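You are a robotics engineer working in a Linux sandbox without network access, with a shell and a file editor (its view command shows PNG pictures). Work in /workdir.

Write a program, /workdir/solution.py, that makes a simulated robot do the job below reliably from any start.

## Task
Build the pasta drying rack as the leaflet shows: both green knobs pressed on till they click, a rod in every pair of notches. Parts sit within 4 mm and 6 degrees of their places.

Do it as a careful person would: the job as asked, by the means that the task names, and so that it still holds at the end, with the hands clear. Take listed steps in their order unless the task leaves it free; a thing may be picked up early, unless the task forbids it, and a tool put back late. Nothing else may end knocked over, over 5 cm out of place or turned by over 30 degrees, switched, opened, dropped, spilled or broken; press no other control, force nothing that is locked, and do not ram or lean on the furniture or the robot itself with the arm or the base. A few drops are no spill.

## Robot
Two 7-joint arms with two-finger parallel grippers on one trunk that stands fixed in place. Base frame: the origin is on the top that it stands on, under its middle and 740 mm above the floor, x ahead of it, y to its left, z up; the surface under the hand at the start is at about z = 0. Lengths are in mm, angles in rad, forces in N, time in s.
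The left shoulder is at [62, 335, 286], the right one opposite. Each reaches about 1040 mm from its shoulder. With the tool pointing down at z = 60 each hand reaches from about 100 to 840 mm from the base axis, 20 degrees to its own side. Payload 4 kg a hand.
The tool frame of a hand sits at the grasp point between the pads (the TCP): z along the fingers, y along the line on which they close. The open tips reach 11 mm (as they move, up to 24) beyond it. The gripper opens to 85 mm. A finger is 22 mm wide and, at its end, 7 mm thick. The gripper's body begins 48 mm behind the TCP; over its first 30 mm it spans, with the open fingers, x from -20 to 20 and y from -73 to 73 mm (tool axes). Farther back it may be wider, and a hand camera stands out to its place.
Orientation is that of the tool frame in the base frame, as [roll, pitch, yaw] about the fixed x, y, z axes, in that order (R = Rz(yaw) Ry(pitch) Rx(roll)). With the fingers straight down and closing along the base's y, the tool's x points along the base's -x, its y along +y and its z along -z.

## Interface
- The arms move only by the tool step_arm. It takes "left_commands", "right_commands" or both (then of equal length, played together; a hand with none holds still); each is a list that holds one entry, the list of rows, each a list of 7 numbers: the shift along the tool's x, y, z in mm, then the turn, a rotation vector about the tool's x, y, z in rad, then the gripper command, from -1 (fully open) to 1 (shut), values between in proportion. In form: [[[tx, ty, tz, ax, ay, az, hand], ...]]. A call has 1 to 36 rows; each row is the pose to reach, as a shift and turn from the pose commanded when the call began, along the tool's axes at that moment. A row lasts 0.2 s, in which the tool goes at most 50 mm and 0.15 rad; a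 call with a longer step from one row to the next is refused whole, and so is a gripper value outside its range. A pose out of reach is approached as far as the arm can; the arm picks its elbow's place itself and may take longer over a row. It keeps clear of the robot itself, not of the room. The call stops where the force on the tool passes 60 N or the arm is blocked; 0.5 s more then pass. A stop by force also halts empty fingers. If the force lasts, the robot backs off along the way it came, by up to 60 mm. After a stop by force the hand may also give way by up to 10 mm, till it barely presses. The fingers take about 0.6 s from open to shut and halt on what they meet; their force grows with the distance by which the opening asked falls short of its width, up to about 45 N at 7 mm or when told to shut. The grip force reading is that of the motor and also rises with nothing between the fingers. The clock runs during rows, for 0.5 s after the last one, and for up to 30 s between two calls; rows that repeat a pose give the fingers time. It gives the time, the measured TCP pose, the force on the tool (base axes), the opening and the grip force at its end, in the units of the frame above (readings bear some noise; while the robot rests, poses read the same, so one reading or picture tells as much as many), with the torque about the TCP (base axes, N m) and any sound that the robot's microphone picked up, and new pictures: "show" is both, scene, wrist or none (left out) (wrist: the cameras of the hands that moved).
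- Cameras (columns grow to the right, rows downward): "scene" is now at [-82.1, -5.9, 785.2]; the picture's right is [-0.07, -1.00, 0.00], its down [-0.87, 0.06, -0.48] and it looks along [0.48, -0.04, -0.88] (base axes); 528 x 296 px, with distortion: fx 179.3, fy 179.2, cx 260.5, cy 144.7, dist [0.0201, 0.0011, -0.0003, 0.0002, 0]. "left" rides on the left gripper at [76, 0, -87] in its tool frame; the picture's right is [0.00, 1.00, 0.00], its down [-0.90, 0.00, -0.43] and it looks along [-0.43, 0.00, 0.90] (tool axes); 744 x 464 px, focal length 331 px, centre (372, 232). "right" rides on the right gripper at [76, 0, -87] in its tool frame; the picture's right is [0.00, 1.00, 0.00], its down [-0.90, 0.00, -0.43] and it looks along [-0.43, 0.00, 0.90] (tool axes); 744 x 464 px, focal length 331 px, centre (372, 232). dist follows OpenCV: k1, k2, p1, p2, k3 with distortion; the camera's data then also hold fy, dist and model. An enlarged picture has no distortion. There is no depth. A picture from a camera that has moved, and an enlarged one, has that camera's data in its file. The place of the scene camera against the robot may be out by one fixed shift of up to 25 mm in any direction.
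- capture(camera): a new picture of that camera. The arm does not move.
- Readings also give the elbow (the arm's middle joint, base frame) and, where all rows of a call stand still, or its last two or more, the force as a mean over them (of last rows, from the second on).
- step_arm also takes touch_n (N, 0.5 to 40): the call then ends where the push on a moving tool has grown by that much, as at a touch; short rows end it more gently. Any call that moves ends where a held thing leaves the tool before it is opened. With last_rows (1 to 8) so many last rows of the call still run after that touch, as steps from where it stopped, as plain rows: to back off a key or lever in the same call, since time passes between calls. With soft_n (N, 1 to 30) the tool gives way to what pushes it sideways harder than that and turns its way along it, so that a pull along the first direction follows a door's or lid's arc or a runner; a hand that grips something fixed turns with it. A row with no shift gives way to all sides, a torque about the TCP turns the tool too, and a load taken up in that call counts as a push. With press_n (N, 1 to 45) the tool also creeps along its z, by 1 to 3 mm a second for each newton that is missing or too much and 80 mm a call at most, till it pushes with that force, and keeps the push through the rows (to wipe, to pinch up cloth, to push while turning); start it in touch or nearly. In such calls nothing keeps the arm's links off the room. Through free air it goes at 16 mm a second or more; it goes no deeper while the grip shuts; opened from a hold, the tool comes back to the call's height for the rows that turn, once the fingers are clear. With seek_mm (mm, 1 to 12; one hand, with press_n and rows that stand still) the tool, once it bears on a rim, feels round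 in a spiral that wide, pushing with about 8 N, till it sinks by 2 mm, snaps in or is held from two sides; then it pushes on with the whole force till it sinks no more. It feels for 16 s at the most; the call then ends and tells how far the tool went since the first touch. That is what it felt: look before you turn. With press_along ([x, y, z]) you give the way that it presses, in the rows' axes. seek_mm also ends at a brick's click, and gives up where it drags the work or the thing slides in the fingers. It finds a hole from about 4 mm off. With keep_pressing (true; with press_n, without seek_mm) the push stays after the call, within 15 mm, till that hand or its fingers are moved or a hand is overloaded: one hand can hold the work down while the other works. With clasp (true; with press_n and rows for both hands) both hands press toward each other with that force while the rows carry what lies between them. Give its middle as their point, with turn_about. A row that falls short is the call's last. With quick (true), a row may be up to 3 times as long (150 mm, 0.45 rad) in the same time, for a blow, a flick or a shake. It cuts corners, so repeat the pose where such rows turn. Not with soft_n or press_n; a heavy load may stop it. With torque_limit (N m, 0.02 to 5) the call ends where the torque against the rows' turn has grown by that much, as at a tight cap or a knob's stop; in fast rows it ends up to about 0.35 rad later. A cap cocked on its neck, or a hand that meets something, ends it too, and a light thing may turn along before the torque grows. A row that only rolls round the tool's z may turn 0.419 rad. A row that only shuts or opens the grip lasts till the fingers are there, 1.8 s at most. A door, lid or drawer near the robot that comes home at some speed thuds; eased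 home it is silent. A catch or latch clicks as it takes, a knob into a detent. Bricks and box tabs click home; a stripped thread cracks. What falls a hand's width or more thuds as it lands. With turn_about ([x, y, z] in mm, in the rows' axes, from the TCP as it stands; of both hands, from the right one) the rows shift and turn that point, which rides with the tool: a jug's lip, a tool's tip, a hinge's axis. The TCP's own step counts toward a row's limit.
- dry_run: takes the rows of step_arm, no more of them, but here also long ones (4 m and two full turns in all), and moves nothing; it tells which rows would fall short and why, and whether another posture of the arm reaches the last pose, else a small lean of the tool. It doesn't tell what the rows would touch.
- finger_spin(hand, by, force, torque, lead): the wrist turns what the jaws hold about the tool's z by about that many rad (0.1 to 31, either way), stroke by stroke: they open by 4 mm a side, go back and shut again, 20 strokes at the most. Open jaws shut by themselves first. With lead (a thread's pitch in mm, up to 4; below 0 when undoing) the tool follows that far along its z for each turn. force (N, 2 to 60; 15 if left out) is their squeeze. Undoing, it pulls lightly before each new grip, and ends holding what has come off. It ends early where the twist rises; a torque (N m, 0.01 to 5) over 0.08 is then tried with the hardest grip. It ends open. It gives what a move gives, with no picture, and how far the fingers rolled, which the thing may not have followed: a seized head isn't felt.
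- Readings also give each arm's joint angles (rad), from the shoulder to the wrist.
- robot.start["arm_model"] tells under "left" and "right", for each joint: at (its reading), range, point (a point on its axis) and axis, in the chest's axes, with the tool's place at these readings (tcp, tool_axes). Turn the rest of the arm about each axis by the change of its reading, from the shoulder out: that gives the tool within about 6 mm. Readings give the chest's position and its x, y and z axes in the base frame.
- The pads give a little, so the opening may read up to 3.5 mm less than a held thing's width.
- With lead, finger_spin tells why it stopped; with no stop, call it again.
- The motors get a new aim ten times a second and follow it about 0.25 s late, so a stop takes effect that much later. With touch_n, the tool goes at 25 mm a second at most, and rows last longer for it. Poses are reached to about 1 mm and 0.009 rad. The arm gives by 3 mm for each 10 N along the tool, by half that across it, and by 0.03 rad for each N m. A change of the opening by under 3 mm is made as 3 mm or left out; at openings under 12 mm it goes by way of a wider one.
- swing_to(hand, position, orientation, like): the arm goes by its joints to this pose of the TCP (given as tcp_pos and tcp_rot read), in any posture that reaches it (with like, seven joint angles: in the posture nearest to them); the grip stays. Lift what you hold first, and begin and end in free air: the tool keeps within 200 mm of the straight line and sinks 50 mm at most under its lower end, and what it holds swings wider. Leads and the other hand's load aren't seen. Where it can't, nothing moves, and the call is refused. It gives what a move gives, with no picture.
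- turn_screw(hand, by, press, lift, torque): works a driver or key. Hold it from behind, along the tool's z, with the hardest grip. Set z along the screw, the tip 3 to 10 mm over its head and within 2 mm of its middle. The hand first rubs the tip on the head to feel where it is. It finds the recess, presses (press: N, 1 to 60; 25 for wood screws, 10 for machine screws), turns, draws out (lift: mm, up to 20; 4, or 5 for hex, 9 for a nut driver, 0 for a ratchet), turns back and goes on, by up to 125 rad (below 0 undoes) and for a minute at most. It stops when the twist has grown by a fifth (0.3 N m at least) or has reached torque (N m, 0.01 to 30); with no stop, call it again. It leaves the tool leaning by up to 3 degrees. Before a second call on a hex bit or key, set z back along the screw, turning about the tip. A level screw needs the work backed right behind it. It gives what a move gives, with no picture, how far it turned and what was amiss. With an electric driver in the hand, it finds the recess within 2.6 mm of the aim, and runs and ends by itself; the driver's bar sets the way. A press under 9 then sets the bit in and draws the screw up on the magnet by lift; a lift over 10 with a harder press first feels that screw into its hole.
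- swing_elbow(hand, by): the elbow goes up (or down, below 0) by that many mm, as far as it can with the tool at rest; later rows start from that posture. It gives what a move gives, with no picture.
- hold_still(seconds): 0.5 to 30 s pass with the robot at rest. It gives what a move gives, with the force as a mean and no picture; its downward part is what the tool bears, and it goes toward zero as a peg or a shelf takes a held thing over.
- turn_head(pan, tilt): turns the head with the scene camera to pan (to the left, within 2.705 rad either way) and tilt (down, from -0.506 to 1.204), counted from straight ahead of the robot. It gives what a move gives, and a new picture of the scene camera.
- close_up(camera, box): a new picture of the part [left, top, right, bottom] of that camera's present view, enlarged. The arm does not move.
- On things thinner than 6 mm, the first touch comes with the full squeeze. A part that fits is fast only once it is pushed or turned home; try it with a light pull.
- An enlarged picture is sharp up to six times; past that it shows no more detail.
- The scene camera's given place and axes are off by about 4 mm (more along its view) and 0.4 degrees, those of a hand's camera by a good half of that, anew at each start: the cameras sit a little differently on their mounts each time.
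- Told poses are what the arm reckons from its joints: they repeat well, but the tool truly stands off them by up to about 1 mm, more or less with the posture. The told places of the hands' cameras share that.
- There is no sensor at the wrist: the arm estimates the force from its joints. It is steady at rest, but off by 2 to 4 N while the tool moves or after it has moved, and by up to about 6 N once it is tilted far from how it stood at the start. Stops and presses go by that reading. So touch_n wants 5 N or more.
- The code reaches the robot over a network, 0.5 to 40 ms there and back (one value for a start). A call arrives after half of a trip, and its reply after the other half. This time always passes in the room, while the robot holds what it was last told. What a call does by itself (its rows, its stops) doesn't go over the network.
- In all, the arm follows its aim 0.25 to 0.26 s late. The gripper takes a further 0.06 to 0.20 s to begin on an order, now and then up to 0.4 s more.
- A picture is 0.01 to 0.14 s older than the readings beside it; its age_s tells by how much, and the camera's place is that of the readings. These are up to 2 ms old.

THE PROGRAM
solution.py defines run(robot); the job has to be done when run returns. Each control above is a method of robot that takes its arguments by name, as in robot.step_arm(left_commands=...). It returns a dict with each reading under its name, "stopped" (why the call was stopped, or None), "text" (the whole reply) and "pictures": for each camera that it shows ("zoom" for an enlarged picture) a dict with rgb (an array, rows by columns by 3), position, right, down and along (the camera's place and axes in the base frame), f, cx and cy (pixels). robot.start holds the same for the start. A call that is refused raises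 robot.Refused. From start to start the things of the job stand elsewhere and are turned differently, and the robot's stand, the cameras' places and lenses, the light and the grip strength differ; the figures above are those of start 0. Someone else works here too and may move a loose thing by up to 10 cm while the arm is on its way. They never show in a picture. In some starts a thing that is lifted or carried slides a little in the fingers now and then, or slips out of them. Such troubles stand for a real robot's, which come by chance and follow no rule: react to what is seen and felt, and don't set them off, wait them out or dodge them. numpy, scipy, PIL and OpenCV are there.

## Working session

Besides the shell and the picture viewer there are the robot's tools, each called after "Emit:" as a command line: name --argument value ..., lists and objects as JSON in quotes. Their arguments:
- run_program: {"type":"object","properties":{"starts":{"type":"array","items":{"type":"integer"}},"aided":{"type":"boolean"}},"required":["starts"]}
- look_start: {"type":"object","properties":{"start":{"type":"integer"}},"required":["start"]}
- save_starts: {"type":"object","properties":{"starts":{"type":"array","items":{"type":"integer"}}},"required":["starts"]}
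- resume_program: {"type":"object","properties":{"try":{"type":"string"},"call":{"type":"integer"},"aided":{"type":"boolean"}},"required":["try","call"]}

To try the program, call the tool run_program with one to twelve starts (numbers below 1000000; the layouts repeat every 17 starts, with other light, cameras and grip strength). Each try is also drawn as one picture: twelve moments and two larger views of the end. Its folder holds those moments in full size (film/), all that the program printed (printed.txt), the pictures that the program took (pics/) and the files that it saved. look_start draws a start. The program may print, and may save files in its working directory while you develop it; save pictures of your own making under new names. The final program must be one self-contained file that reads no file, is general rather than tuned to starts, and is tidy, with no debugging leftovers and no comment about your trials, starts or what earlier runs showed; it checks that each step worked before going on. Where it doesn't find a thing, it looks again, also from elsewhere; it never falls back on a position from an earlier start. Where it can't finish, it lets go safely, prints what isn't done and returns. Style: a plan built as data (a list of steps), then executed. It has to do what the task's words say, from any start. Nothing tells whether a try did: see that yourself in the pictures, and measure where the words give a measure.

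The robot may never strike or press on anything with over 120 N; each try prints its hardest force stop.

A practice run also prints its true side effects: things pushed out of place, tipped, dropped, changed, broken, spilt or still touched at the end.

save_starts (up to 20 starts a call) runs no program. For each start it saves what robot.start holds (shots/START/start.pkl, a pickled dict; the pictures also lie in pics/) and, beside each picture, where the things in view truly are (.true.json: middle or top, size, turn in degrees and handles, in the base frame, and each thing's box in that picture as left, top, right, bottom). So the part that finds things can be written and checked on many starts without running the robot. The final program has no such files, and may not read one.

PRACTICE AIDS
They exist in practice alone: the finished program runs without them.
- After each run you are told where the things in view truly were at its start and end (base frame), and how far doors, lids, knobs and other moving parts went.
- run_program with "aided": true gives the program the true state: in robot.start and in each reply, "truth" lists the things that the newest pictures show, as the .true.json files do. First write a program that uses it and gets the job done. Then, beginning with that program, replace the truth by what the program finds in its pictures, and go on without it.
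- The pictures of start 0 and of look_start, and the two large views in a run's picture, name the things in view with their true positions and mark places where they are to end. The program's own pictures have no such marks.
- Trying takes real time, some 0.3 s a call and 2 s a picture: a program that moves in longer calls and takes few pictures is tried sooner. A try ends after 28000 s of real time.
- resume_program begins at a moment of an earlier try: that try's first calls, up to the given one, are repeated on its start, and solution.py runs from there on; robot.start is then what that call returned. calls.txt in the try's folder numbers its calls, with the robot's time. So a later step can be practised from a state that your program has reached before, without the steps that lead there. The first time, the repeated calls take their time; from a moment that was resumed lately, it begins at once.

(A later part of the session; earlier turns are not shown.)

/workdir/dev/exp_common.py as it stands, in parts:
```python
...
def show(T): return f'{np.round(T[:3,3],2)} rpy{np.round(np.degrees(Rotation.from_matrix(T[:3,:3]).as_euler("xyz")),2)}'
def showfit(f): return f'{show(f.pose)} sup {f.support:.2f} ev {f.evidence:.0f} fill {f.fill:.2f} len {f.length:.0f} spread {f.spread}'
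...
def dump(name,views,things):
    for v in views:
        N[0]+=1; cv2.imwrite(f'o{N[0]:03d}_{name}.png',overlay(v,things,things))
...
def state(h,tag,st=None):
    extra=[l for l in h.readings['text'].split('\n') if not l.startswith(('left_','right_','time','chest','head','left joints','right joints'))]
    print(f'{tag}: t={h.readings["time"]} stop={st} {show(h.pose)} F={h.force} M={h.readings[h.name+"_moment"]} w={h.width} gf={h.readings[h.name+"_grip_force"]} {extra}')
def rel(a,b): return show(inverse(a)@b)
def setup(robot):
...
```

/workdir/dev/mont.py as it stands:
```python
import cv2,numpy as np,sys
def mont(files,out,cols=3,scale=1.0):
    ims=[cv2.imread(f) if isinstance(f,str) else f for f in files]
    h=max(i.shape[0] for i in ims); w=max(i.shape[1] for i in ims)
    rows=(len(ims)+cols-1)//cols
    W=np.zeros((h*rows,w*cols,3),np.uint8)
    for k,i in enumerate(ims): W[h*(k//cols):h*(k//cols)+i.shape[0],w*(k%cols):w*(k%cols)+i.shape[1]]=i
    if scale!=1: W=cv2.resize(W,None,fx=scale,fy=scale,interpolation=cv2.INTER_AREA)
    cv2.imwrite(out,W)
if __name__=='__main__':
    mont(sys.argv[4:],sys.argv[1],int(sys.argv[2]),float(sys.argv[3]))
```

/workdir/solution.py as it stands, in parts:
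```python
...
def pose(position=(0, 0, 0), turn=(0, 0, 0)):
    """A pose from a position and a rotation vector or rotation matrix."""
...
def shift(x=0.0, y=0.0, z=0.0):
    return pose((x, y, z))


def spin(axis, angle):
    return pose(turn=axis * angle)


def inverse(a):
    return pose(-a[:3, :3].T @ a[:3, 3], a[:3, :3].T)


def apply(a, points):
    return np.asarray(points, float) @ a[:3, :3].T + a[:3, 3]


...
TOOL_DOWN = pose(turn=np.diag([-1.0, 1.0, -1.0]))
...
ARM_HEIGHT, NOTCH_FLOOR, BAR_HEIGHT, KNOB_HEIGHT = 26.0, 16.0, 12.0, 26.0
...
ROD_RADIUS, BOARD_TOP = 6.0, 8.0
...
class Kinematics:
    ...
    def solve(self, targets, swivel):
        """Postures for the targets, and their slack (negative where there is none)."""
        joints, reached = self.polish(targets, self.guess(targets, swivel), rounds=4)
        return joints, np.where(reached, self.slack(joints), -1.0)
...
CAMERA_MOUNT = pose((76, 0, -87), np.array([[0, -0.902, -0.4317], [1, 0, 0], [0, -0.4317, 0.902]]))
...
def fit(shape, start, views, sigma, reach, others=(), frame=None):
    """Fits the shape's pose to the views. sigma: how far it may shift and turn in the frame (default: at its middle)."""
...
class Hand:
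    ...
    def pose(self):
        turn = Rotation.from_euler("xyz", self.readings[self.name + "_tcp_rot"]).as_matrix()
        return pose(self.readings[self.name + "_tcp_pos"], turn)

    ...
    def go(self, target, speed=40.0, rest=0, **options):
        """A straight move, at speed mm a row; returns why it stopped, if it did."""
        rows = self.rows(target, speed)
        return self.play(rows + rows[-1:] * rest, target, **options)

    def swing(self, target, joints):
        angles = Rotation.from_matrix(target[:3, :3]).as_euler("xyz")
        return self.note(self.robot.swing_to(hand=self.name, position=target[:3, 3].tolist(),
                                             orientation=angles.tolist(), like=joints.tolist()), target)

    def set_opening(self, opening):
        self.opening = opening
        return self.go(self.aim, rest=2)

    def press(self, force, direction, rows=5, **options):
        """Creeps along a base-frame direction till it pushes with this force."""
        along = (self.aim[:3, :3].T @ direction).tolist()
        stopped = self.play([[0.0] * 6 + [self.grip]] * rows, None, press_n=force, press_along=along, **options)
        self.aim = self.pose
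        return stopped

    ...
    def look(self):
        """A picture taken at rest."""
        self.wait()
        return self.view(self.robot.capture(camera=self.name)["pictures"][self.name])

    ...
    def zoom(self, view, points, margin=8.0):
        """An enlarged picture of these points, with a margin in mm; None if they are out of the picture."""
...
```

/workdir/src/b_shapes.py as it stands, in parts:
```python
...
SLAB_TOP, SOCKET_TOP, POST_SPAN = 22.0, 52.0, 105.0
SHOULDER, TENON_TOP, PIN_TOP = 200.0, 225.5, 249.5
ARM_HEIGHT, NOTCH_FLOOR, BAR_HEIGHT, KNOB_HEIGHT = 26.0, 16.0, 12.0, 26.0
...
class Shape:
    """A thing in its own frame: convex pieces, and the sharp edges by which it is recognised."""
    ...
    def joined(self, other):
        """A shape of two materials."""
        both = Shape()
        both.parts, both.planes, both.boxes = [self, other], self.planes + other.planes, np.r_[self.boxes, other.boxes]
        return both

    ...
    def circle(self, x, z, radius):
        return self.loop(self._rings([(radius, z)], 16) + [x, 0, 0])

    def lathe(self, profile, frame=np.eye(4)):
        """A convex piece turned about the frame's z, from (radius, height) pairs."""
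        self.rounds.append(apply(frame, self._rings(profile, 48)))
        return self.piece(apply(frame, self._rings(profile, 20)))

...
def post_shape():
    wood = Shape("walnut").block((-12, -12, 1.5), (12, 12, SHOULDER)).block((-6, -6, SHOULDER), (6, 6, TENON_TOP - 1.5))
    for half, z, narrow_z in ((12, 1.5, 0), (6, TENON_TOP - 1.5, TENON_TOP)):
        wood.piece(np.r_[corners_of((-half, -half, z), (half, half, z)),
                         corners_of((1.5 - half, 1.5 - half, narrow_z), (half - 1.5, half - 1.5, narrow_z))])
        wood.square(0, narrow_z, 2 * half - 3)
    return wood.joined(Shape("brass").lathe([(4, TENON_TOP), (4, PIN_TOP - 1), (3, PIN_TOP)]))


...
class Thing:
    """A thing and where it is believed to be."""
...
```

View /workdir/pics/m.png

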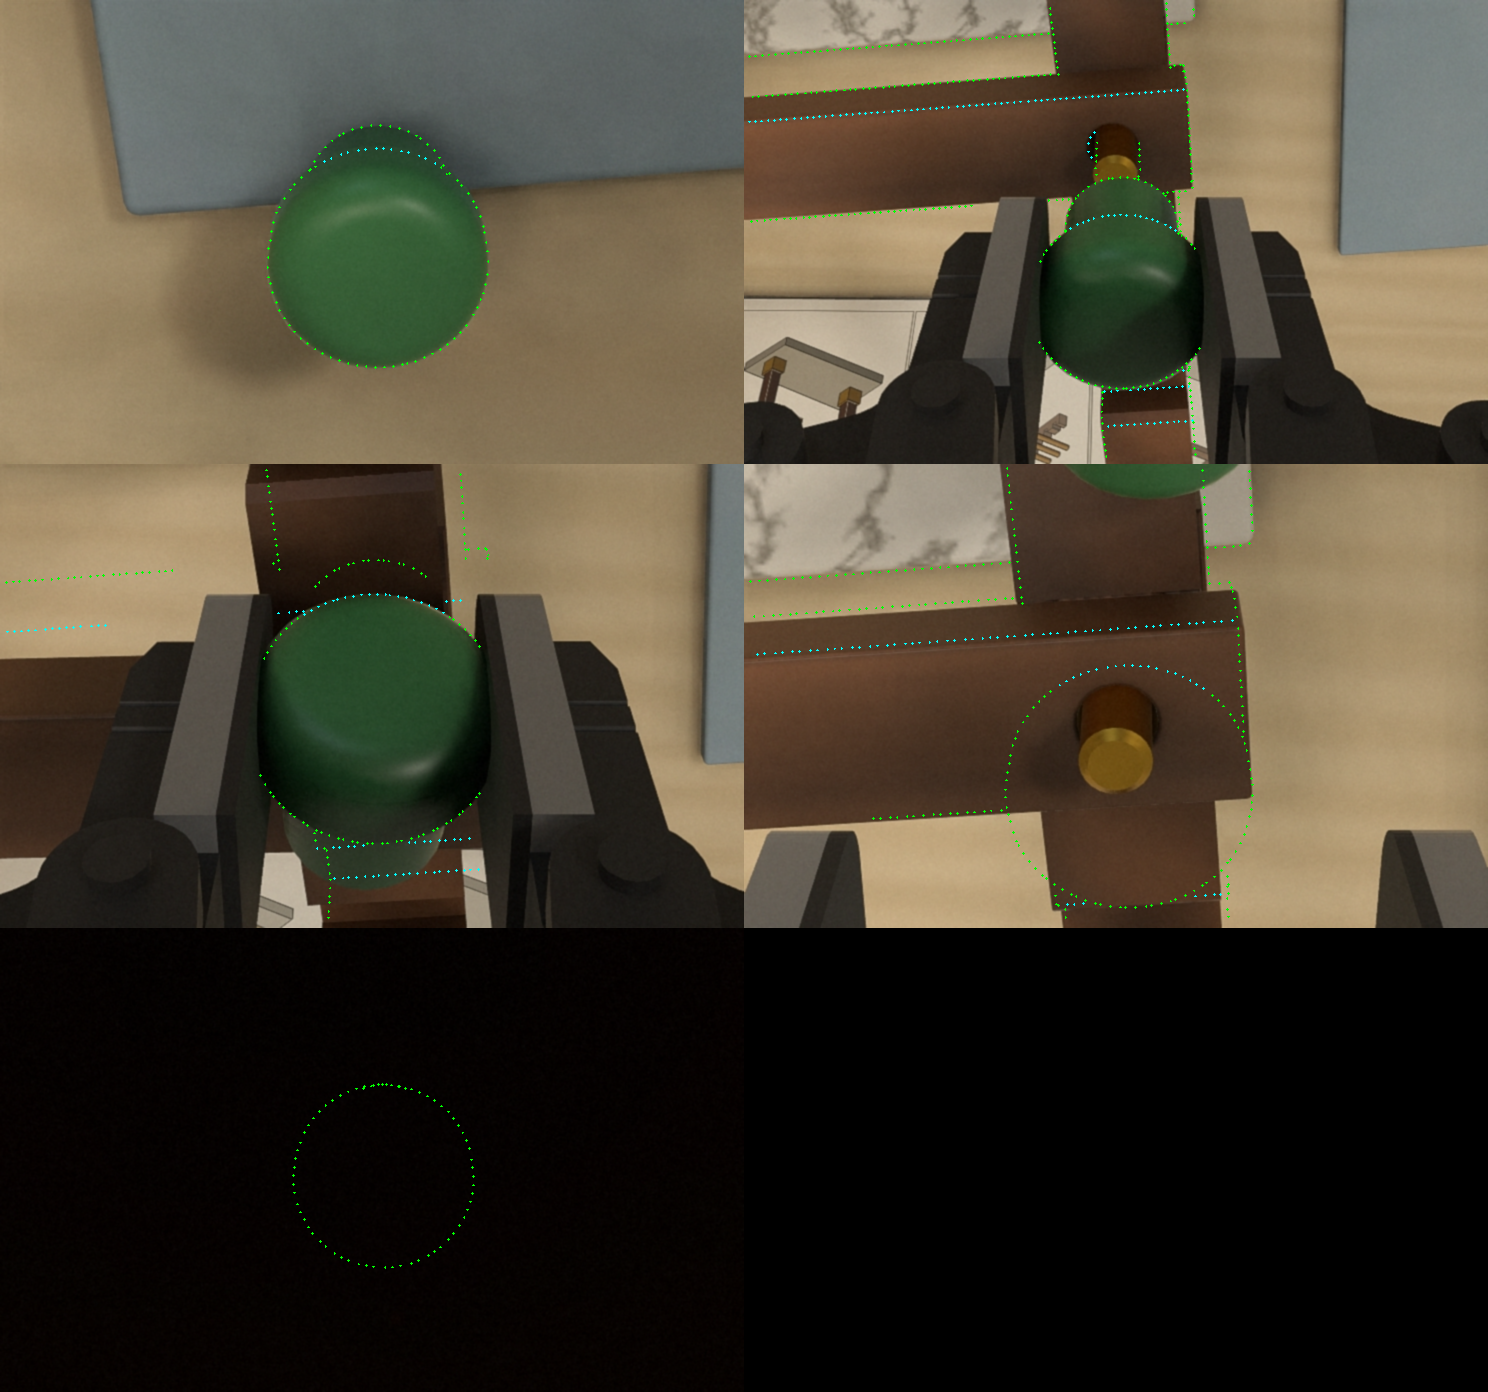

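```bash
cd /workdir; cat > dev/exp5.py <<'E'
def best(h,Ts):
    ss=np.linspace(-1.2,1.2,9)
    T=np.array([t for t in Ts for s in ss]); S=np.array([s for t in Ts for s in ss])
    q,sl=h.arm.solve(T,S); k=np.argmax(np.minimum(sl,.4)-.05*np.abs(q-h.joints).max(1)); print('slack',sl[k]); h.swing(T[k],q[k])
def run(robot):
    L,R=setup(robot); L.opening=0
    knobT=shift(400,120,450)@spin(X,np.radians(-70))@TOOL_DOWN
    L.go(shift(400,150,400)@TOOL_DOWN); L.go(knobT); state(L,'L')
    c=L.pose@shift(0,0,31)
    Ts=[c@shift(0,0,170)@spin(X,np.pi)@spin(Z,a)@spin(X,.25)@inverse(CAMERA_MOUNT) for a in np.linspace(0,6.28,12,endpoint=False)]
    best(R,Ts)
    v=R.look(); z=R.zoom(v,c[:3,3],15)
    dump('under',[v,z],[])
E
cat src/[a-f]_*.py dev/exp_common.py dev/exp5.py > solution.py
```

```text
(no output)
```

Emit:
resume_program --try "010_start0" --call 128

```text
start 0: the program ran to its end; ended at 201 s after 7 calls; force stops 0; side effects: dr knob1 is still touched; picture: runs/011_start0/film.png
truly, at the start (base frame, mm): marble rack base middle [307.0, -72.0, 26.0], turned -85.0 degrees; rack post middle [436.0, 384.0, 133.0], turned -85.0 degrees; notched arm middle [204.0, 275.0, 21.0], turned -154.0 degrees; rack post middle [443.0, 310.0, 133.0], turned -85.0 degrees; notched arm middle [290.0, 276.0, 21.0], turned 5.0 degrees; tie bar middle [347.0, 281.0, 14.0], turned -85.0 degrees; drying rod middle [235.0, -394.0, 26.0], turned 180.0 degrees; drying rod middle [275.0, -394.0, 26.0], turned 180.0 degrees; drying rod middle [315.0, -394.0, 26.0], turned 180.0 degrees; drying rod middle [355.0, -394.0, 26.0], turned 180.0 degrees; drying rod middle [395.0, -394.0, 26.0], turned 180.0 degrees; drying rod middle [435.0, -394.0, 26.0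], turned 180.0 degrees; green knob middle [467.0, 38.0, 13.0], turned 34.0 degrees; green knob middle [498.0, 186.0, 21.0], turned 74.0 degrees; drying rack leaflet middle [631.0, -83.0, 133.0], turned -90.0 degrees; rod board middle [359.0, -394.0, 13.0], turned -90.0 degrees
truly, at the end (base frame, mm): marble rack base middle [307.0, -72.0, 26.0], turned -85.0 degrees; rack post middle [316.0, -177.0, 147.0], turned -85.0 degrees; notched arm middle [298.0, 33.0, 235.0], turned -85.0 degrees; rack post middle [298.0, 33.0, 147.0], turned -85.0 degrees; notched arm middle [315.0, -177.0, 235.0], turned -84.0 degrees; tie bar middle [306.0, -73.0, 254.0], turned -85.0 degrees; drying rod middle [235.0, -394.0, 26.0], turned 180.0 degrees; drying rod middle [275.0, -394.0, 26.0], turned 180.0 degrees; drying rod middle [315.0, -394.0, 26.0], turned 180.0 degrees; drying rod middle [355.0, -394.0, 26.0], turned 180.0 degrees; drying rod middle [395.0, -394.0, 26.0], turned 180.0 degrees; drying rod middle [435.0, -394.0, 26.0], turned 180.0 degrees; green knob middle [467.0, 38.0, 13.0], turned 34.0 degrees; green knob middle [400.0, 105.0, 444.0], turned 75.0 degrees; drying rack leaflet middle [631.0, -83.0, 133.0], turned -90.0 degrees
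L: t=191.7 stop=None [399.8 120.  449.8] rpy[-110.12    0.    179.68] F=[-1.5  0.4  0.2] M=[-0.11, -0.18, 0.35] w=24.4 gf=44.9 []
slack 0.4649996127383753
```

```bash
cd /workdir; python3 dev/mont.py pics/m.png 2 1 runs/011_start0/o00*.png
```

```text
(no output)
```

View /workdir/pics/m.png

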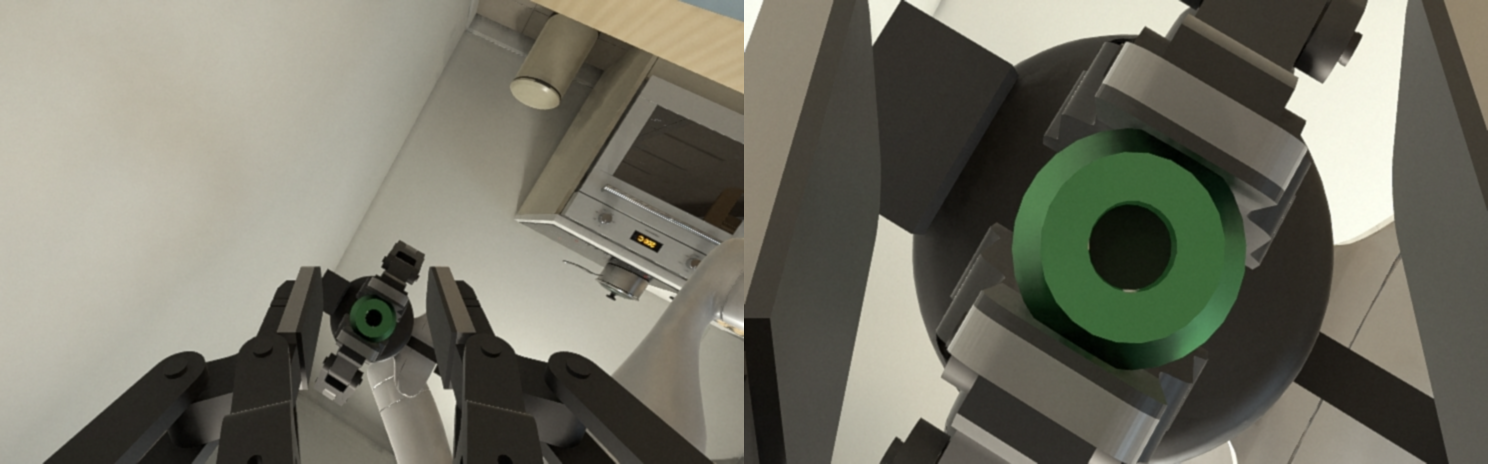

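```bash
cd /workdir; python3 - <<'E'
s=open('src/b_shapes.py').read()
s=s.replace('''    return wood.joined(Shape("brass").lathe([(4, TENON_TOP), (4, PIN_TOP - 1), (3, PIN_TOP)]))''','''    pin = Shape("brass").lathe([(4, TENON_TOP), (4, PIN_TOP - 0.8), (3.2, PIN_TOP)])
    return wood.joined(pin.circle(0, PIN_TOP - 0.8, 4).circle(0, PIN_TOP, 3.2))''').replace("200.0, 225.5, 249.5","200.0, 225.5, 249.3")
open('src/b_shapes.py','w').write(s)
E
cat > dev/exp6.py <<'E'
def run(robot):
    L,R=setup(robot); h=L; h.opening=0
    base=Thing('base',shift(306.6,-72.2,0)@spin(Z,np.radians(-85.1)))
    posts=[Thing('post',base.pose@shift(sx,0,SLAB_TOP)) for sx in (-105,105)]
    arms=[Thing('arm',p.pose@shift(0,0,SHOULDER)@spin(Z,np.pi/2)) for p in posts]
    bar=Thing('bar',base.pose@shift(0,0,SLAB_TOP+SHOULDER+ARM_HEIGHT))
    placed=[base,bar]+posts+arms
    grip=shift(0,0,30)@TOOL_DOWN; knob=Thing('knob',h.pose@grip)
    for k in range(2):
        if k==1:
            knob=Thing('knob',shift(467,38,0)@spin(Z,np.pi))
            G=shift(0,0,24+6)@TOOL_DOWN
            h.opening=44; h.go(shift(0,0,60)@h.aim); h.go(shift(520,38,400)@TOOL_DOWN)
            print('skip second'); return
        post=posts[k]
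        goal=pose(apply(post.pose,[0,0,SHOULDER+ARM_HEIGHT+BAR_HEIGHT]),knob.pose[:3,:3])
        h.go(shift(0,0,11.5+50)@goal@inverse(grip))
        vs=[]
        for off in [(-70,0,20),(-25,0,15),(0,0,28)]:
            h.go(shift(0,0,11.5+off[2])@goal@inverse(grip)@shift(off[0],0,0))
            v=h.look(); knob.pose=v.tool@grip; z=h.zoom(v,apply(post.pose,[[0,0,238],[0,0,250]]),12); z2=h.zoom(v,knob.middle,18)
            f=fit(knob.shape,knob.pose,[v,z2],[3,.7,2,.006,.05,.001],4,frame=v.tool); grip=inverse(v.tool)@f.pose; knob.pose=f.pose; print('held',showfit(f),'grip',show(grip))
            f=fit(post.shape,post.pose,[z],[.3,.3,.5,.02,.02,.01],4,[knob,bar,base]+arms,frame=post.pose); print('post',showfit(f),'top',apply(f.pose,[0,0,249]))
            dump('side',[z,z2],[Thing('post',f.pose),bar,knob]); vs.append(z)
        f=fit(post.shape,post.pose,vs,[.3,.3,1.5,.02,.02,.01],4,[bar,base]+arms,frame=post.pose); print('post all',showfit(f),'top',apply(f.pose,[0,0,249])); post.pose=f.pose
        goal=pose(apply(post.pose,[0,0,PIN_TOP])-[0,0,11.3],goal[:3,:3])
        h.go(shift(0,0,11.5+4)@goal@inverse(grip),rest=1)
        for j in range(3):
            e=(h.pose@grip)[:2,3]-goal[:2,3]; print('   rel',rel(goal,h.pose@grip))
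            if np.abs(e).max()<.55: break
            h.go(shift(*-e)@h.aim,rest=1)
        st=h.go(shift(0,0,-20)@h.aim,touch_n=6); state(h,'insert',st); print('   rel',rel(goal,h.pose@grip))
        if (inverse(goal)@h.pose@grip)[2,3]>9.5: print('MISS'); return
        for F in [6,10,14,18,22,26]:
            st=h.press(F,-Z,rows=7); state(h,f'press{F}',st); print('   rel',rel(goal,h.pose@grip))
        v=h.look(); knob.pose=v.tool@grip; z=h.zoom(v,knob.middle,25)
        f=fit(knob.shape,knob.pose,[v,z],[3,.7,4,.006,.05,.001],6,frame=v.tool); print('held',showfit(f),rel(goal,f.pose)); knob.pose=f.pose; dump('pressed',[z],placed+[knob])
        h.set_opening(44); state(h,'opened'); h.go(shift(0,0,50)@h.aim)
        v=h.look(); z=h.zoom(v,knob.middle,25); f=fit(knob.shape,goal,[v,z],[1,1,4,.006,.006,.001],6); print('placed',showfit(f),rel(goal,f.pose)); knob.pose=f.pose; placed.append(knob); dump('placed',[z],placed)
E
cat src/[a-f]_*.py dev/exp_common.py dev/exp6.py > solution.py
```

```text
(no output)
```

Emit:
resume_program --try "010_start0" --call 128

```text
start 0: the program ran to its end; ended at 218 s after 36 calls; force stops 0; side effects: none; picture: runs/012_start0/film.png
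truly, at the start (base frame, mm): marble rack base middle [307.0, -72.0, 26.0], turned -85.0 degrees; rack post middle [436.0, 384.0, 133.0], turned -85.0 degrees; notched arm middle [204.0, 275.0, 21.0], turned -154.0 degrees; rack post middle [443.0, 310.0, 133.0], turned -85.0 degrees; notched arm middle [290.0, 276.0, 21.0], turned 5.0 degrees; tie bar middle [347.0, 281.0, 14.0], turned -85.0 degrees; drying rod middle [235.0, -394.0, 26.0], turned 180.0 degrees; drying rod middle [275.0, -394.0, 26.0], turned 180.0 degrees; drying rod middle [315.0, -394.0, 26.0], turned 180.0 degrees; drying rod middle [355.0, -394.0, 26.0], turned 180.0 degrees; drying rod middle [395.0, -394.0, 26.0], turned 180.0 degrees; drying rod middle [435.0, -394.0, 26.0], turned 180.0 degrees; green knob middle [467.0, 38.0, 13.0], turned 34.0 degrees; green knob middle [498.0, 186.0, 21.0], turned 74.0 degrees; drying rack leaflet middle [631.0, -83.0, 133.0], turned -90.0 degrees; rod board middle [359.0, -394.0, 13.0], turned -90.0 degrees
truly, at the end (base frame, mm): marble rack base middle [307.0, -72.0, 26.0], turned -85.0 degrees; rack post middle [316.0, -177.0, 147.0], turned -85.0 degrees; notched arm middle [298.0, 33.0, 235.0], turned -85.0 degrees; rack post middle [298.0, 32.0, 147.0], turned -85.0 degrees; notched arm middle [315.0, -177.0, 235.0], turned -84.0 degrees; tie bar middle [306.0, -72.0, 254.0], turned -85.0 degrees; drying rod middle [235.0, -394.0, 26.0], turned 180.0 degrees; drying rod middle [275.0, -394.0, 26.0], turned 180.0 degrees; drying rod middle [315.0, -394.0, 26.0], turned 180.0 degrees; drying rod middle [355.0, -394.0, 26.0], turned 180.0 degrees; drying rod middle [395.0, -394.0, 26.0], turned 180.0 degrees; drying rod middle [435.0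, -394.0, 26.0], turned 180.0 degrees; green knob middle [467.0, 38.0, 13.0], turned 34.0 degrees; green knob middle [298.0, 33.0, 274.0], turned 74.0 degrees; drying rack leaflet middle [631.0, -83.0, 133.0], turned -90.0 degrees; rod board middle [359.0, -394.0, 13.0], turned -90.0 degrees
 rpy[  0.02  -0.11 -85.37] sup 1.00 ev 66 fill 0.99 len 48 spread [0.244 0.299 0.437 0.002 0.001 0.007] top [297.501  33.036 271.388]
post all [297.63  32.55  22.73] rpy[  0.05  -0.12 -85.35] sup 1.00 ev 196 fill 1.00 len 128 spread [0.226 0.299 0.098 0.001 0.001 0.006] top [297.382  33.057 271.73 ]
   rel [-0.56  0.7  14.79] rpy[0.09 0.02 0.  ]
   rel [ 0.44 -0.3  14.79] rpy[0.09 0.02 0.  ]
insert: t=199.6 stop=stopped in row 1 (left hand): the force on the tool changed by as much as was asked; the commanded pose now lies on the row's line, as far along as the tool got [298.8  32.7 291.9] rpy[-179.79   -1.89 -179.79] F=[1.3 1.1 4.2] M=[-0.15, 0.02, -0.09] w=24.8 gf=45.1 ["stopped in row 1 (left hand): the force on the tool changed by as much as was asked; the commanded pose now lies on the row's line, as far along as the tool got"]
   rel [ 0.98 -0.16  1.18] rpy[0.09 0.02 0.  ]
press6: t=201.5 stop=None [298.5  32.7 291.7] rpy[-179.74   -1.78 -179.79] F=[2.  0.8 7. ] M=[-0.15, 0.07, -0.09] w=24.8 gf=44.9 []
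   rel [ 0.74 -0.18  0.98] rpy[ 0.03 -0.1   0.01]
press10: t=203.5 stop=None [298.7  32.9 291.5] rpy[-179.74   -1.78 -179.79] F=[1.6 0.3 8.8] M=[-0.18, 0.03, -0.22] w=24.8 gf=44.8 []
   rel [0.94 0.02 0.78] rpy[ 0.03 -0.1   0.01]
press14: t=205.4 stop=None [298.6  32.6 290.3] rpy[-179.74   -1.66 -179.79] F=[ 2.1  1.1 15. ] M=[-0.28, 0.25, -0.13] w=24.8 gf=45.1 ['heard: snap']
   rel [ 0.9  -0.28 -0.42] rpy[ 0.03 -0.21  0.01]
press18: t=207.3 stop=None [298.5  33.  290.2] rpy[-179.62   -1.72 -179.79] F=[ 2.   0.8 17.3] M=[-0.31, 0.26, -0.13] w=24.8 gf=44.5 []
   rel [ 0.77  0.06 -0.52] rpy[-0.09 -0.15  0.01]
press22: t=209.2 stop=None [298.7  33.  290.2] rpy[-179.62   -1.72 -179.79] F=[ 1.5  1.7 21.6] M=[-0.22, 0.19, 0.05] w=24.8 gf=44.7 []
   rel [ 0.97  0.06 -0.52] rpy[-0.09 -0.15  0.01]
press26: t=211.1 stop=None [299.3  32.9 290.2] rpy[-179.51   -1.72 -179.79] F=[ 0.8  2.1 26.1] M=[-0.36, 0.21, -0.05] w=24.8 gf=44.4 []
   rel [ 1.57 -0.1  -0.52] rpy[-0.2  -0.15  0.01]
held [299.34  32.95 260.6 ] rpy[-0.2  -1.98  0.3 ] sup 1.00 ev 164 fill 0.80 len 132 spread [0.128 0.057 0.154 0.003 0.003 0.001] [ 1.95 -0.11 -0.13] rpy[ 0.01 -1.75  0.09]
opened: t=214.2 stop=None [299.   32.9 290.2] rpy[-179.62   -1.72 -179.79] F=[1.9 2.1 1.2] M=[-0.44, 0.3, -0.13] w=43.9 gf=0.1 []
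placed [298.1   32.47 260.53] rpy[-0.19 -1.14  0.21] sup 1.00 ev 197 fill 0.97 len 177 spread [0.106 0.029 0.203 0.003 0.004 0.001] [ 0.71 -0.59 -0.2 ] rpy[ 0.02 -0.91  0.  ]
skip second
```

```bash
cd /workdir; cut -c1-260 runs/012_start0/printed.txt | sed -n 1,8p; python3 dev/mont.py pics/m.png 2 1 runs/012_start0/o00*.png; tail -8 runs/012_start0/calls.txt
```

```text
held [367.49  33.65 291.86] rpy[-0.15 -2.35  0.31] sup 0.99 ev 134 fill 0.75 len 132 spread [0.113 0.047 0.128 0.003 0.003 0.001] grip [-0.52  0.32 29.88] rpy[-179.96    2.17 -180.  ]
post [297.63  32.42  22.64] rpy[  0.04  -0.16 -85.12] sup 1.00 ev 65 fill 1.00 len 39 spread [0.299 0.299 0.41  0.001 0.001 0.01 ] top [297.393  33.1   271.636]
held [322.21  33.43 285.89] rpy[-0.1  -0.15  0.32] sup 1.00 ev 153 fill 0.78 len 132 spread [0.112 0.048 0.134 0.003 0.003 0.001] grip [-0.59  0.33 30.04] rpy[-179.9     2.12 -180.  ]
post [297.62  32.57  22.5 ] rpy[  0.02  -0.11 -85.47] sup 1.00 ev 65 fill 1.00 len 41 spread [0.255 0.299 0.427 0.001 0.001 0.007] top [297.491  33.051 271.502]
held [297.24  32.66 299.6 ] rpy[-0.09 -0.16  0.31] sup 0.99 ev 144 fill 0.76 len 132 spread [0.115 0.047 0.134 0.003 0.003 0.001] grip [-0.55  0.32 29.98] rpy[-179.91    2.1  -180.  ]
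post [297.62  32.59  22.39] rpy[  0.02  -0.11 -85.37] sup 1.00 ev 66 fill 0.99 len 48 spread [0.244 0.299 0.437 0.002 0.001 0.007] top [297.501  33.036 271.388]
post all [297.63  32.55  22.73] rpy[  0.05  -0.12 -85.35] sup 1.00 ev 196 fill 1.00 len 128 spread [0.226 0.299 0.098 0.001 0.001 0.006] top [297.382  33.057 271.73 ]
   rel [-0.56  0.7  14.79] rpy[0.09 0.02 0.  ]
157 212.2 s close_up
158 214.2 s step_arm
159 215.1 s step_arm
160 216.1 s hold_still
161 216.1 s capture
162 216.2 s close_up
163 217.3 s step_arm
164 218.4 s step_arm
```

View /workdir/pics/m.png

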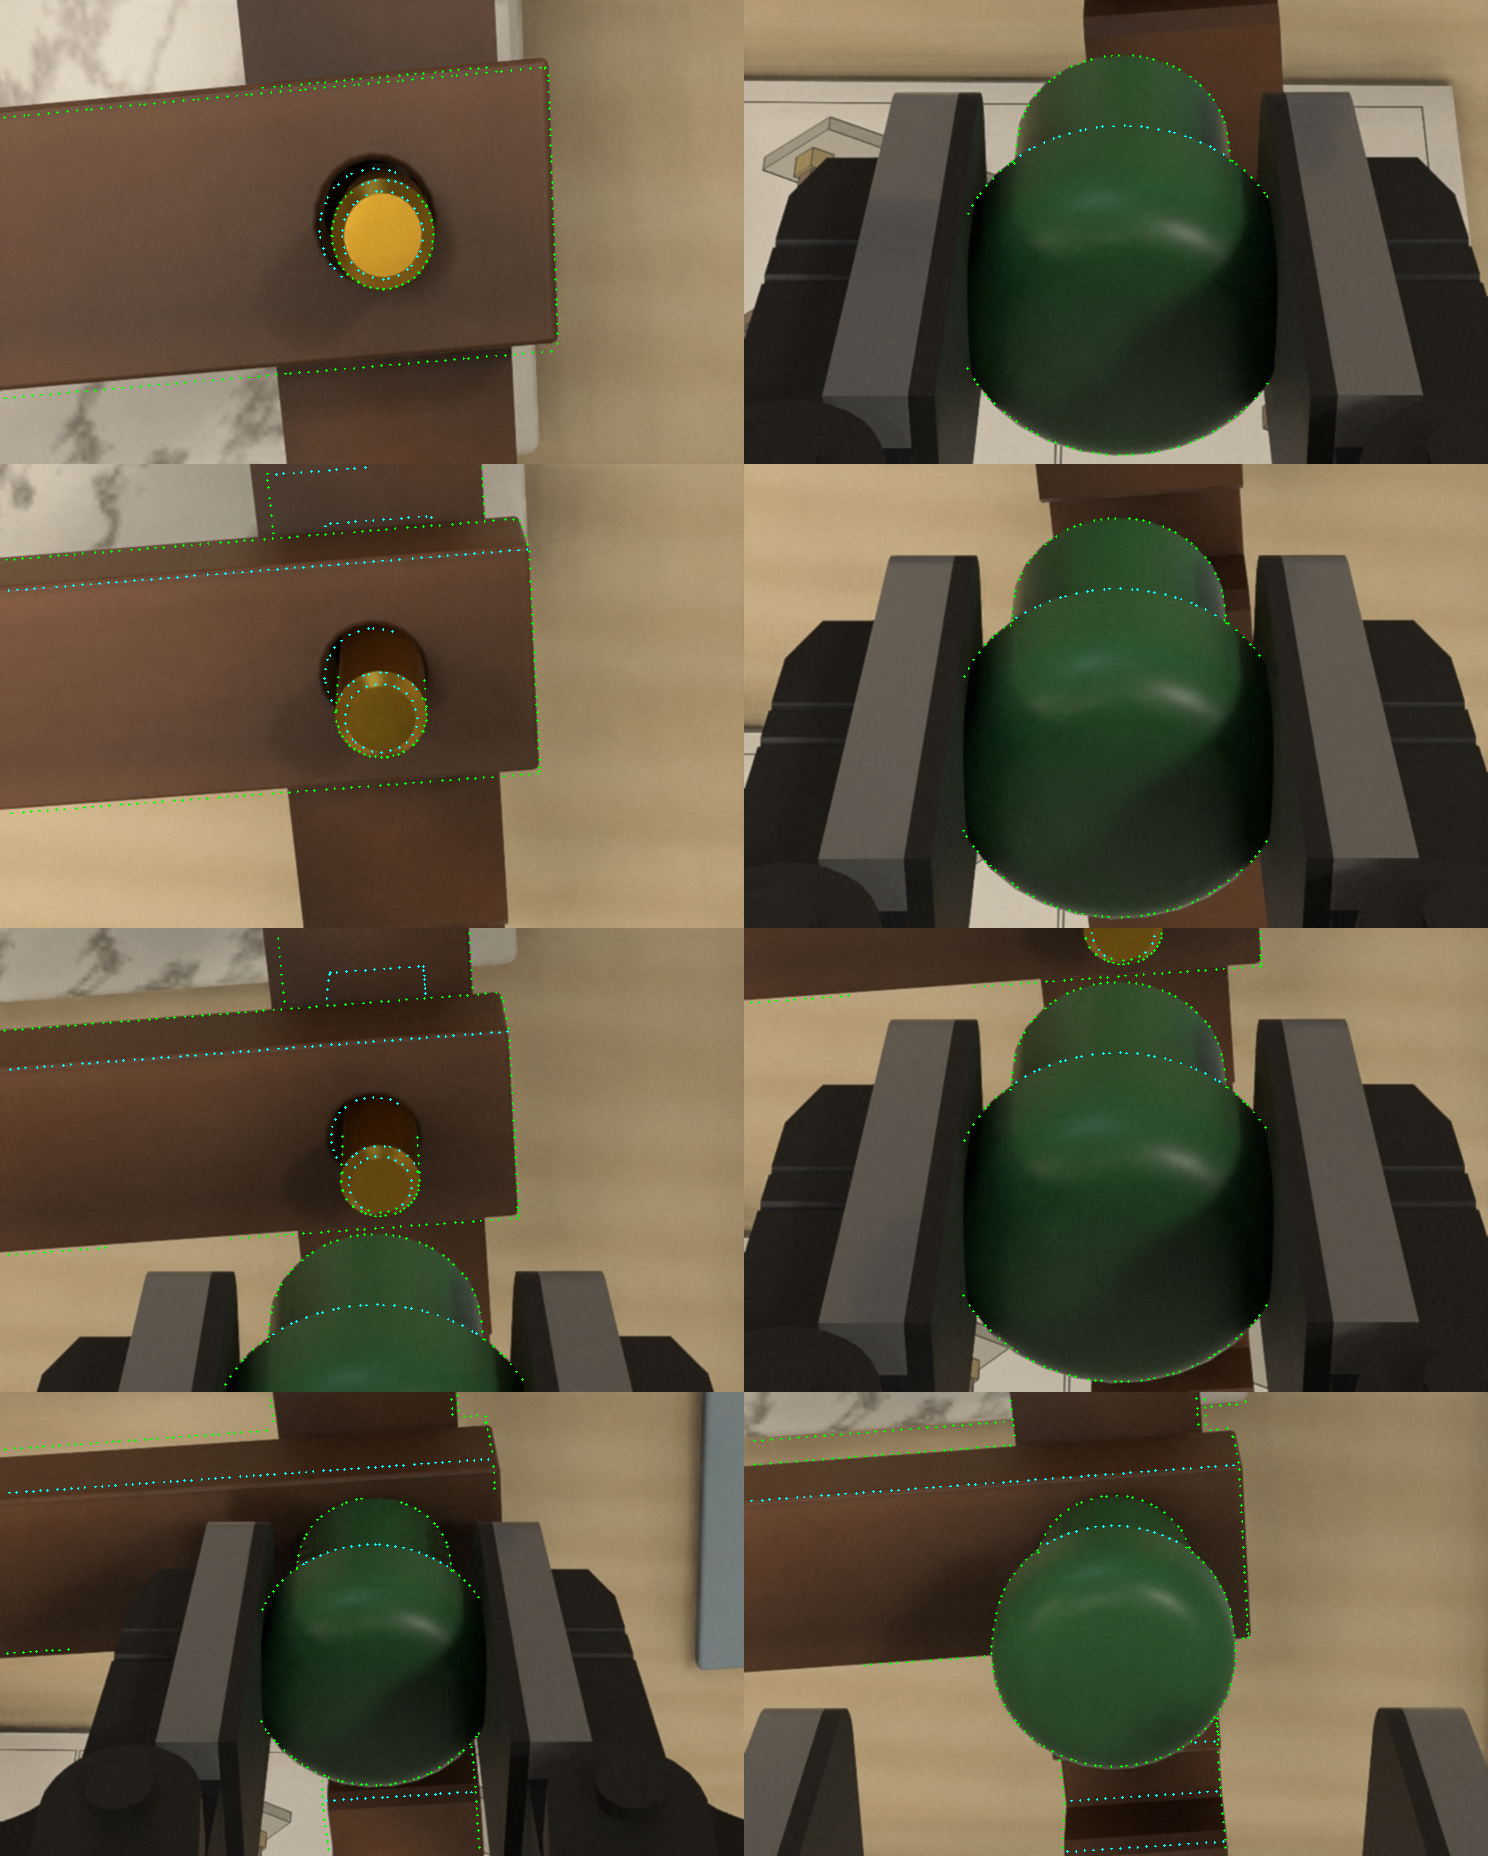

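```bash
cd /workdir; cat > dev/exp7.py <<'E'
def run(robot):
    L,R=setup(robot); h=R
    L.go(shift(400,480,380)@spin(Z,.5)@TOOL_DOWN)
    base=Thing('base',shift(306.6,-72.2,0)@spin(Z,np.radians(-85.1)))
    posts=[Thing('post',base.pose@shift(sx,0,SLAB_TOP)) for sx in (-105,105)]
    arms=[Thing('arm',p.pose@shift(0,0,SHOULDER)@spin(Z,np.pi/2)) for p in posts]
    bar=Thing('bar',base.pose@shift(0,0,SLAB_TOP+SHOULDER+ARM_HEIGHT))
    placed=[base,bar]+posts+arms
    R.correction=pose((-.6,.9,1.4))
    for k,(x,n) in enumerate([(435,110),(395,75),(355,40),(315,-40)]):
        rod=Thing('rod',shift(x,-394,26)@spin(Z,np.pi/2))
        G=shift(-50,0,17)@TOOL_DOWN
        h.opening=26
        h.go(shift(0,0,330)@rod.pose@G); h.go(shift(0,0,110)@rod.pose@G)
        v=h.look(); f=fit(rod.shape,rod.pose,[v],[3,3,.5,.001,.003,.03],5); rod.pose=f.pose; print('rod',showfit(f)); dump('rod',[v],[rod])
        st=h.go(rod.pose@G,speed=25); state(h,'down',st)
        h.set_opening(0); state(h,'closed')
        grip=inverse(h.pose)@rod.pose
        st=h.go(shift(0,0,30)@h.aim,speed=10); h.go(shift(0,0,270)@h.aim)
        goal=base.pose@shift(0,n,SLAB_TOP+SHOULDER+NOTCH_FLOOR+ROD_RADIUS)@spin(Z,np.pi)
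        h.go(shift(0,0,80)@goal@inverse(grip)); h.go(shift(0,0,40)@goal@inverse(grip))
        v=h.look(); rod.pose=v.tool@grip
        f=fit(rod.shape,rod.pose,[v],[3,.7,2,.001,.03,.01],4,frame=v.tool); print('grip was',show(grip)); grip=inverse(v.tool)@f.pose; rod.pose=f.pose; print('held',showfit(f),'grip',show(grip))
        for a in arms:
            f=fit(a.shape,a.pose,[v],[3,3,.7,.01,.02,.03],5,[rod]+[p for p in placed if p is not a]); print('arm',showfit(f))
            if f.good: a.pose=f.pose
        dump('hover',[v],placed+[rod])
        ends=[apply(a.pose,[n,0,22]) for a in arms]
        d=ends[0]-ends[1]; goal=pose(np.mean(ends,0))@spin(Z,np.arctan2(d[1],d[0]))
        h.go(shift(0,0,14)@goal@inverse(grip),rest=1); print('   rel',rel(goal,h.pose@grip))
        st=h.go(shift(0,0,-20)@h.aim,touch_n=6); state(h,'insert',st); print('   rel',rel(goal,h.pose@grip))
        h.set_opening(24); state(h,'opened'); h.go(shift(0,0,80)@h.aim,speed=20)
        v=h.look(); f=fit(rod.shape,goal,[v],[3,3,2,.001,.01,.02],5,placed); print('placed',showfit(f),rel(goal,f.pose)); rod.pose=f.pose; placed.append(rod)
        for a in arms:
            f=fit(a.shape,a.pose,[v],[3,3,.7,.01,.02,.03],5,[p for p in placed if p is not a]); print('arm',showfit(f))
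            if f.good: a.pose=f.pose
        dump('placed',[v],placed)
E
cat src/[a-f]_*.py dev/exp_common.py dev/exp7.py > solution.py
```

```text
(no output)
```

Emit:
resume_program --try "012_start0" --call 164

```text
start 0: the program ran to its end; ended at 295 s after 74 calls; force stops 0; side effects: none; picture: runs/013_start0/film.png
truly, at the start (base frame, mm): marble rack base middle [307.0, -72.0, 26.0], turned -85.0 degrees; rack post middle [436.0, 384.0, 133.0], turned -85.0 degrees; notched arm middle [204.0, 275.0, 21.0], turned -154.0 degrees; rack post middle [443.0, 310.0, 133.0], turned -85.0 degrees; notched arm middle [290.0, 276.0, 21.0], turned 5.0 degrees; tie bar middle [347.0, 281.0, 14.0], turned -85.0 degrees; drying rod middle [235.0, -394.0, 26.0], turned 180.0 degrees; drying rod middle [275.0, -394.0, 26.0], turned 180.0 degrees; drying rod middle [315.0, -394.0, 26.0], turned 180.0 degrees; drying rod middle [355.0, -394.0, 26.0], turned 180.0 degrees; drying rod middle [395.0, -394.0, 26.0], turned 180.0 degrees; drying rod middle [435.0, -394.0, 26.0], turned 180.0 degrees; green knob middle [467.0, 38.0, 13.0], turned 34.0 degrees; green knob middle [498.0, 186.0, 21.0], turned 74.0 degrees; drying rack leaflet middle [631.0, -83.0, 133.0], turned -90.0 degrees; rod board middle [359.0, -394.0, 13.0], turned -90.0 degrees
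truly, at the end (base frame, mm): marble rack base middle [307.0, -72.0, 26.0], turned -85.0 degrees; rack post middle [316.0, -177.0, 147.0], turned -85.0 degrees; notched arm middle [298.0, 33.0, 235.0], turned -85.0 degrees; rack post middle [298.0, 32.0, 147.0], turned -85.0 degrees; notched arm middle [315.0, -177.0, 235.0], turned -84.0 degrees; tie bar middle [306.0, -72.0, 254.0], turned -85.0 degrees; drying rod middle [235.0, -394.0, 26.0], turned 180.0 degrees; drying rod middle [275.0, -394.0, 26.0], turned 180.0 degrees; drying rod middle [315.0, -394.0, 26.0], turned 180.0 degrees; drying rod middle [355.0, -394.0, 26.0], turned 180.0 degrees; drying rod middle [395.0, -394.0, 26.0], turned 180.0 degrees; drying rod middle [435.0, -394.0, 26.0], turned 180.0 degrees; green knob middle [467.0, 38.0, 13.0], turned 34.0 degrees; green knob middle [298.0, 33.0, 274.0], turned 74.0 degrees; post board middle [340.0, 280.0, 13.0], turned -85.0 degrees
35.6 []
   rel [-126.8     9.76  -70.44] rpy[-0.59 -0.53 -2.66]
opened: t=274.4 stop=None [ 338.4 -131.5  409.5] rpy[-178.59    0.97  -93.79] F=[-1.1  0.3  0.9] M=[-0.17, -0.08, 0.16] w=24.0 gf=0.1 []
placed [342.42 -69.65 245.11] rpy[-0.   -0.   94.57] sup 0.39 ev -66 fill 0.00 len 464 spread [0.43  0.374 1.966 0.001 0.01  0.004] [-2.52  3.58 -0.16] rpy[-0.   -0.   -0.34]
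arm [296.92  35.88 221.65] rpy[1.11 0.16 5.36] sup 0.94 ev 444 fill 0.89 len 270 spread [0.342 0.508 0.602 0.008 0.008 0.007]
arm [ 315.23 -177.04  224.95] rpy[ 0.61 -0.22  5.66] sup 0.99 ev 843 fill 0.87 len 482 spread [0.121 0.058 0.234 0.004 0.004 0.001]
rod [ 315.29 -393.27   25.84] rpy[-0.   -0.   89.64] sup 0.93 ev 371 fill 0.78 len 436 spread [0.836 0.074 0.495 0.001 0.003 0.001]
down: t=281.6 stop=None [ 318.6 -357.1  216.8] rpy[-179.51    0.63  -91.5 ] F=[ 0.1 -1.1  0.7] M=[0.1, 0.11, 0.08] w=26.8 gf=0.0 ['right hand out of reach, approached as far as the arm can: row 2 (row 2: joint 6, 7 at its end (1 is at the shoulder); short by 12.0 mm and 0.0 rad)']
closed: t=283.1 stop=None [ 318.6 -357.   216.9] rpy[-179.51    0.11  -91.5 ] F=[ 0.6 -2.2  0.7] M=[0.28, 0.21, 0.07] w=0.0 gf=36.4 []
grip was [ 36.73   4.   190.96] rpy[-179.51   -0.1   178.85]
held [ 269.78 -104.63  273.16] rpy[-0.16 -0.72 94.32] sup 0.29 ev -116 fill 0.00 len 408 spread [2.989 0.354 1.976 0.001 0.029 0.003] grip [ 35.48   3.6  191.29] rpy[-179.52    0.23  178.72]
arm [297.59  34.6  221.86] rpy[1.02 0.2  5.21] sup 0.84 ev 601 fill 0.92 len 414 spread [0.239 0.303 0.547 0.007 0.01  0.005]
arm [ 315.18 -177.47  225.15] rpy[-0.05 -0.24  5.67] sup 0.93 ev 691 fill 0.92 len 340 spread [0.108 0.069 0.289 0.005 0.004 0.001]
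   rel [-20.56  -0.15  22.39] rpy[-0.14 -0.74 -0.39]
insert: t=291.4 stop=None [268.4 -61.9 439.2] rpy[-179.39    0.63  -87.09] F=[-0.6 -1.   2. ] M=[-0.04, -0.09, 0.1] w=0.0 gf=36.2 []
   rel [-19.99  -0.31   2.02] rpy[-0.14 -0.85 -0.5 ]
opened: t=292.9 stop=None [268.4 -61.9 439.1] rpy[-179.39    0.63  -87.09] F=[-0.6 -1.   1.8] M=[-0.01, -0.08, 0.13] w=24.0 gf=0.0 []
placed [266.84 -75.39 245.58] rpy[-0.    0.01 94.51] sup 0.23 ev -181 fill 0.00 len 473 spread [3.    0.278 1.986 0.001 0.01  0.003] [-0.   -0.27  0.09] rpy[-0.    0.01 -0.18]
arm [297.8   34.68 222.13] rpy[0.99 0.47 5.34] sup 0.88 ev 644 fill 0.87 len 410 spread [0.204 0.281 0.526 0.007 0.009 0.005]
arm [ 315.29 -177.32  225.19] rpy[-0.16 -0.29  5.66] sup 0.97 ev 638 fill 0.87 len 241 spread [0.118 0.083 0.314 0.005 0.004 0.001]
```

```bash
cd /workdir; cut -c1-330 runs/013_start0/printed.txt | sed -n 1,6p; cat src/c_kinematics.py | head -5; python3 - <<'E'
import pickle
s=pickle.load(open('/workdir/shots/0/start.pkl','rb'))
import numpy as np
np.set_printoptions(precision=3,suppress=True)
for h in ('left','right'):
    m=s['arm_model'][h]
    print(h,{k:np.array(v) for k,v in m.items()})
E
```

```text
rod [ 438.   -394.65   26.02] rpy[-0.   -0.   89.75] sup 0.63 ev 147 fill 0.89 len 450 spread [0.53  0.241 0.499 0.001 0.003 0.003]
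down: t=228.7 stop=None [ 353.6 -455.7  308.3] rpy[-179.79    0.29 -129.66] F=[-1.6 -1.5  0.6] M=[0.13, -0.31, 0.1] w=26.4 gf=0.1 ['right hand out of reach, approached as far as the arm can: row 3 (row 3: joint 6, 7 at its end (1 is at the shoulder); short by 12.0 mm and 0.035 rad)']
closed: t=230.2 stop=None [ 353.7 -455.8  308.3] rpy[-179.79    0.29 -129.77] F=[-1.2 -1.1  0.6] M=[0.1, -0.25, 0.11] w=0.0 gf=32.2 []
grip was [-99.52 -24.65 282.87] rpy[-179.66   -0.09  140.48]
held [ 423.24 -180.24  212.48] rpy[-0.07  0.13 92.49] sup 0.12 ev -222 fill 0.00 len 378 spread [2.825 0.688 1.962 0.001 0.011 0.008] grip [-96.54 -24.77 283.82] rpy[-179.33   -0.48  140.56]
arm [297.93  35.27 221.96] rpy[0.29 0.06 5.32] sup 0.96 ev 769 fill 0.94 len 424 spread [0.2   0.615 0.618 0.008 0.01  0.009]
# ----------------------------------------------------------------------------
# Arm kinematics
# ----------------------------------------------------------------------------

UPPER_ARM, FOREARM, WRIST_TO_TCP = 420.8, 314.4, 309.5
left {'at': array([ 0.456,  0.505, -0.397,  0.979,  0.19 ,  1.688,  2.356]), 'range': array([[-3.054,  3.054],
       [-2.199,  2.199],
       [-3.054,  3.054],
       [ 0.035,  2.531],
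       [-3.054,  3.054],
       [-2.042,  2.042],
       [-3.054,  3.054]]), 'point': array([[  60. ,  330. , -128.3],
       [  62.4,  334.8,    0. ],
       [ 156.5,  295.7,  184.2],
       [ 243.4,  246.5,  369.5],
       [ 385.2,   95.8,  395.2],
       [ 459.4,   21.2,  407.6],
       [ 459.3,   21.1,  240.1]]), 'axis': array([[ 0.   ,  0.   , -1.   ],
       [ 0.441,  0.898,  0.   ],
       [ 0.434, -0.213,  0.875],
       [ 0.71 ,  0.679, -0.187],
       [ 0.702, -0.702,  0.117],
       [ 0.707,  0.707,  0.   ],
       [ 0.   , -0.   , -1.   ]]), 'slides': array([False, False, False, False, False, False, False]), 'tcp': array([459.4,  21.1,  98.1]), 'tool_axes': array([[-1., -0., -0.],
       [-0.,  1., -0.],
       [ 0., -0., -1.]])}
right {'at': array([ 2.027, -0.525,  1.236,  1.733,  0.495,  1.592,  2.315]), 'range': array([[-3.054,  3.054],
       [-2.199,  2.199],
       [-3.054,  3.054],
       [ 0.035,  2.531],
       [-3.054,  3.054],
       [-2.042,  2.042],
       [-3.054,  3.054]]), 'point': array([[  60. , -330. , -128.3],
       [  64.8, -327.6,    0. ],
       [ 117. , -419.5,  182. ],
       [ 159.3, -510.5,  367.1],
       [ 296.3, -353.5,  374.8],
       [ 368. , -275.5,  377.1],
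       [ 368.2, -275.5,  209.7]]), 'axis': array([[ 0.   ,  0.   ,  1.   ],
       [-0.898, -0.441,  0.   ],
       [-0.221,  0.45 , -0.865],
       [-0.655,  0.589,  0.474],
       [-0.677, -0.735, -0.022],
       [-0.736,  0.678, -0.002],
       [-0.002,  0.001,  1.   ]]), 'slides': array([False, False, False, False, False, False, False]), 'tcp': array([ 368.4, -275.6,   67.6]), 'tool_axes': array([[-1.   ,  0.   , -0.002],
       [ 0.   ,  1.   , -0.001],
       [ 0.002, -0.001, -1.   ]])}
```

```bash
cd /workdir; sed -i 's/shift(x,-394,26)@spin(Z,np.pi\/2)/shift(x,-394,26)@spin(Z,-np.pi\/2)/; s/ROD_RADIUS)@spin(Z,np.pi)/ROD_RADIUS)/; s/d=ends\[0\]-ends\[1\]/d=ends[1]-ends[0]/' dev/exp7.py; cat src/[a-f]_*.py dev/exp_common.py dev/exp7.py > solution.py
```

```text
(no output)
```

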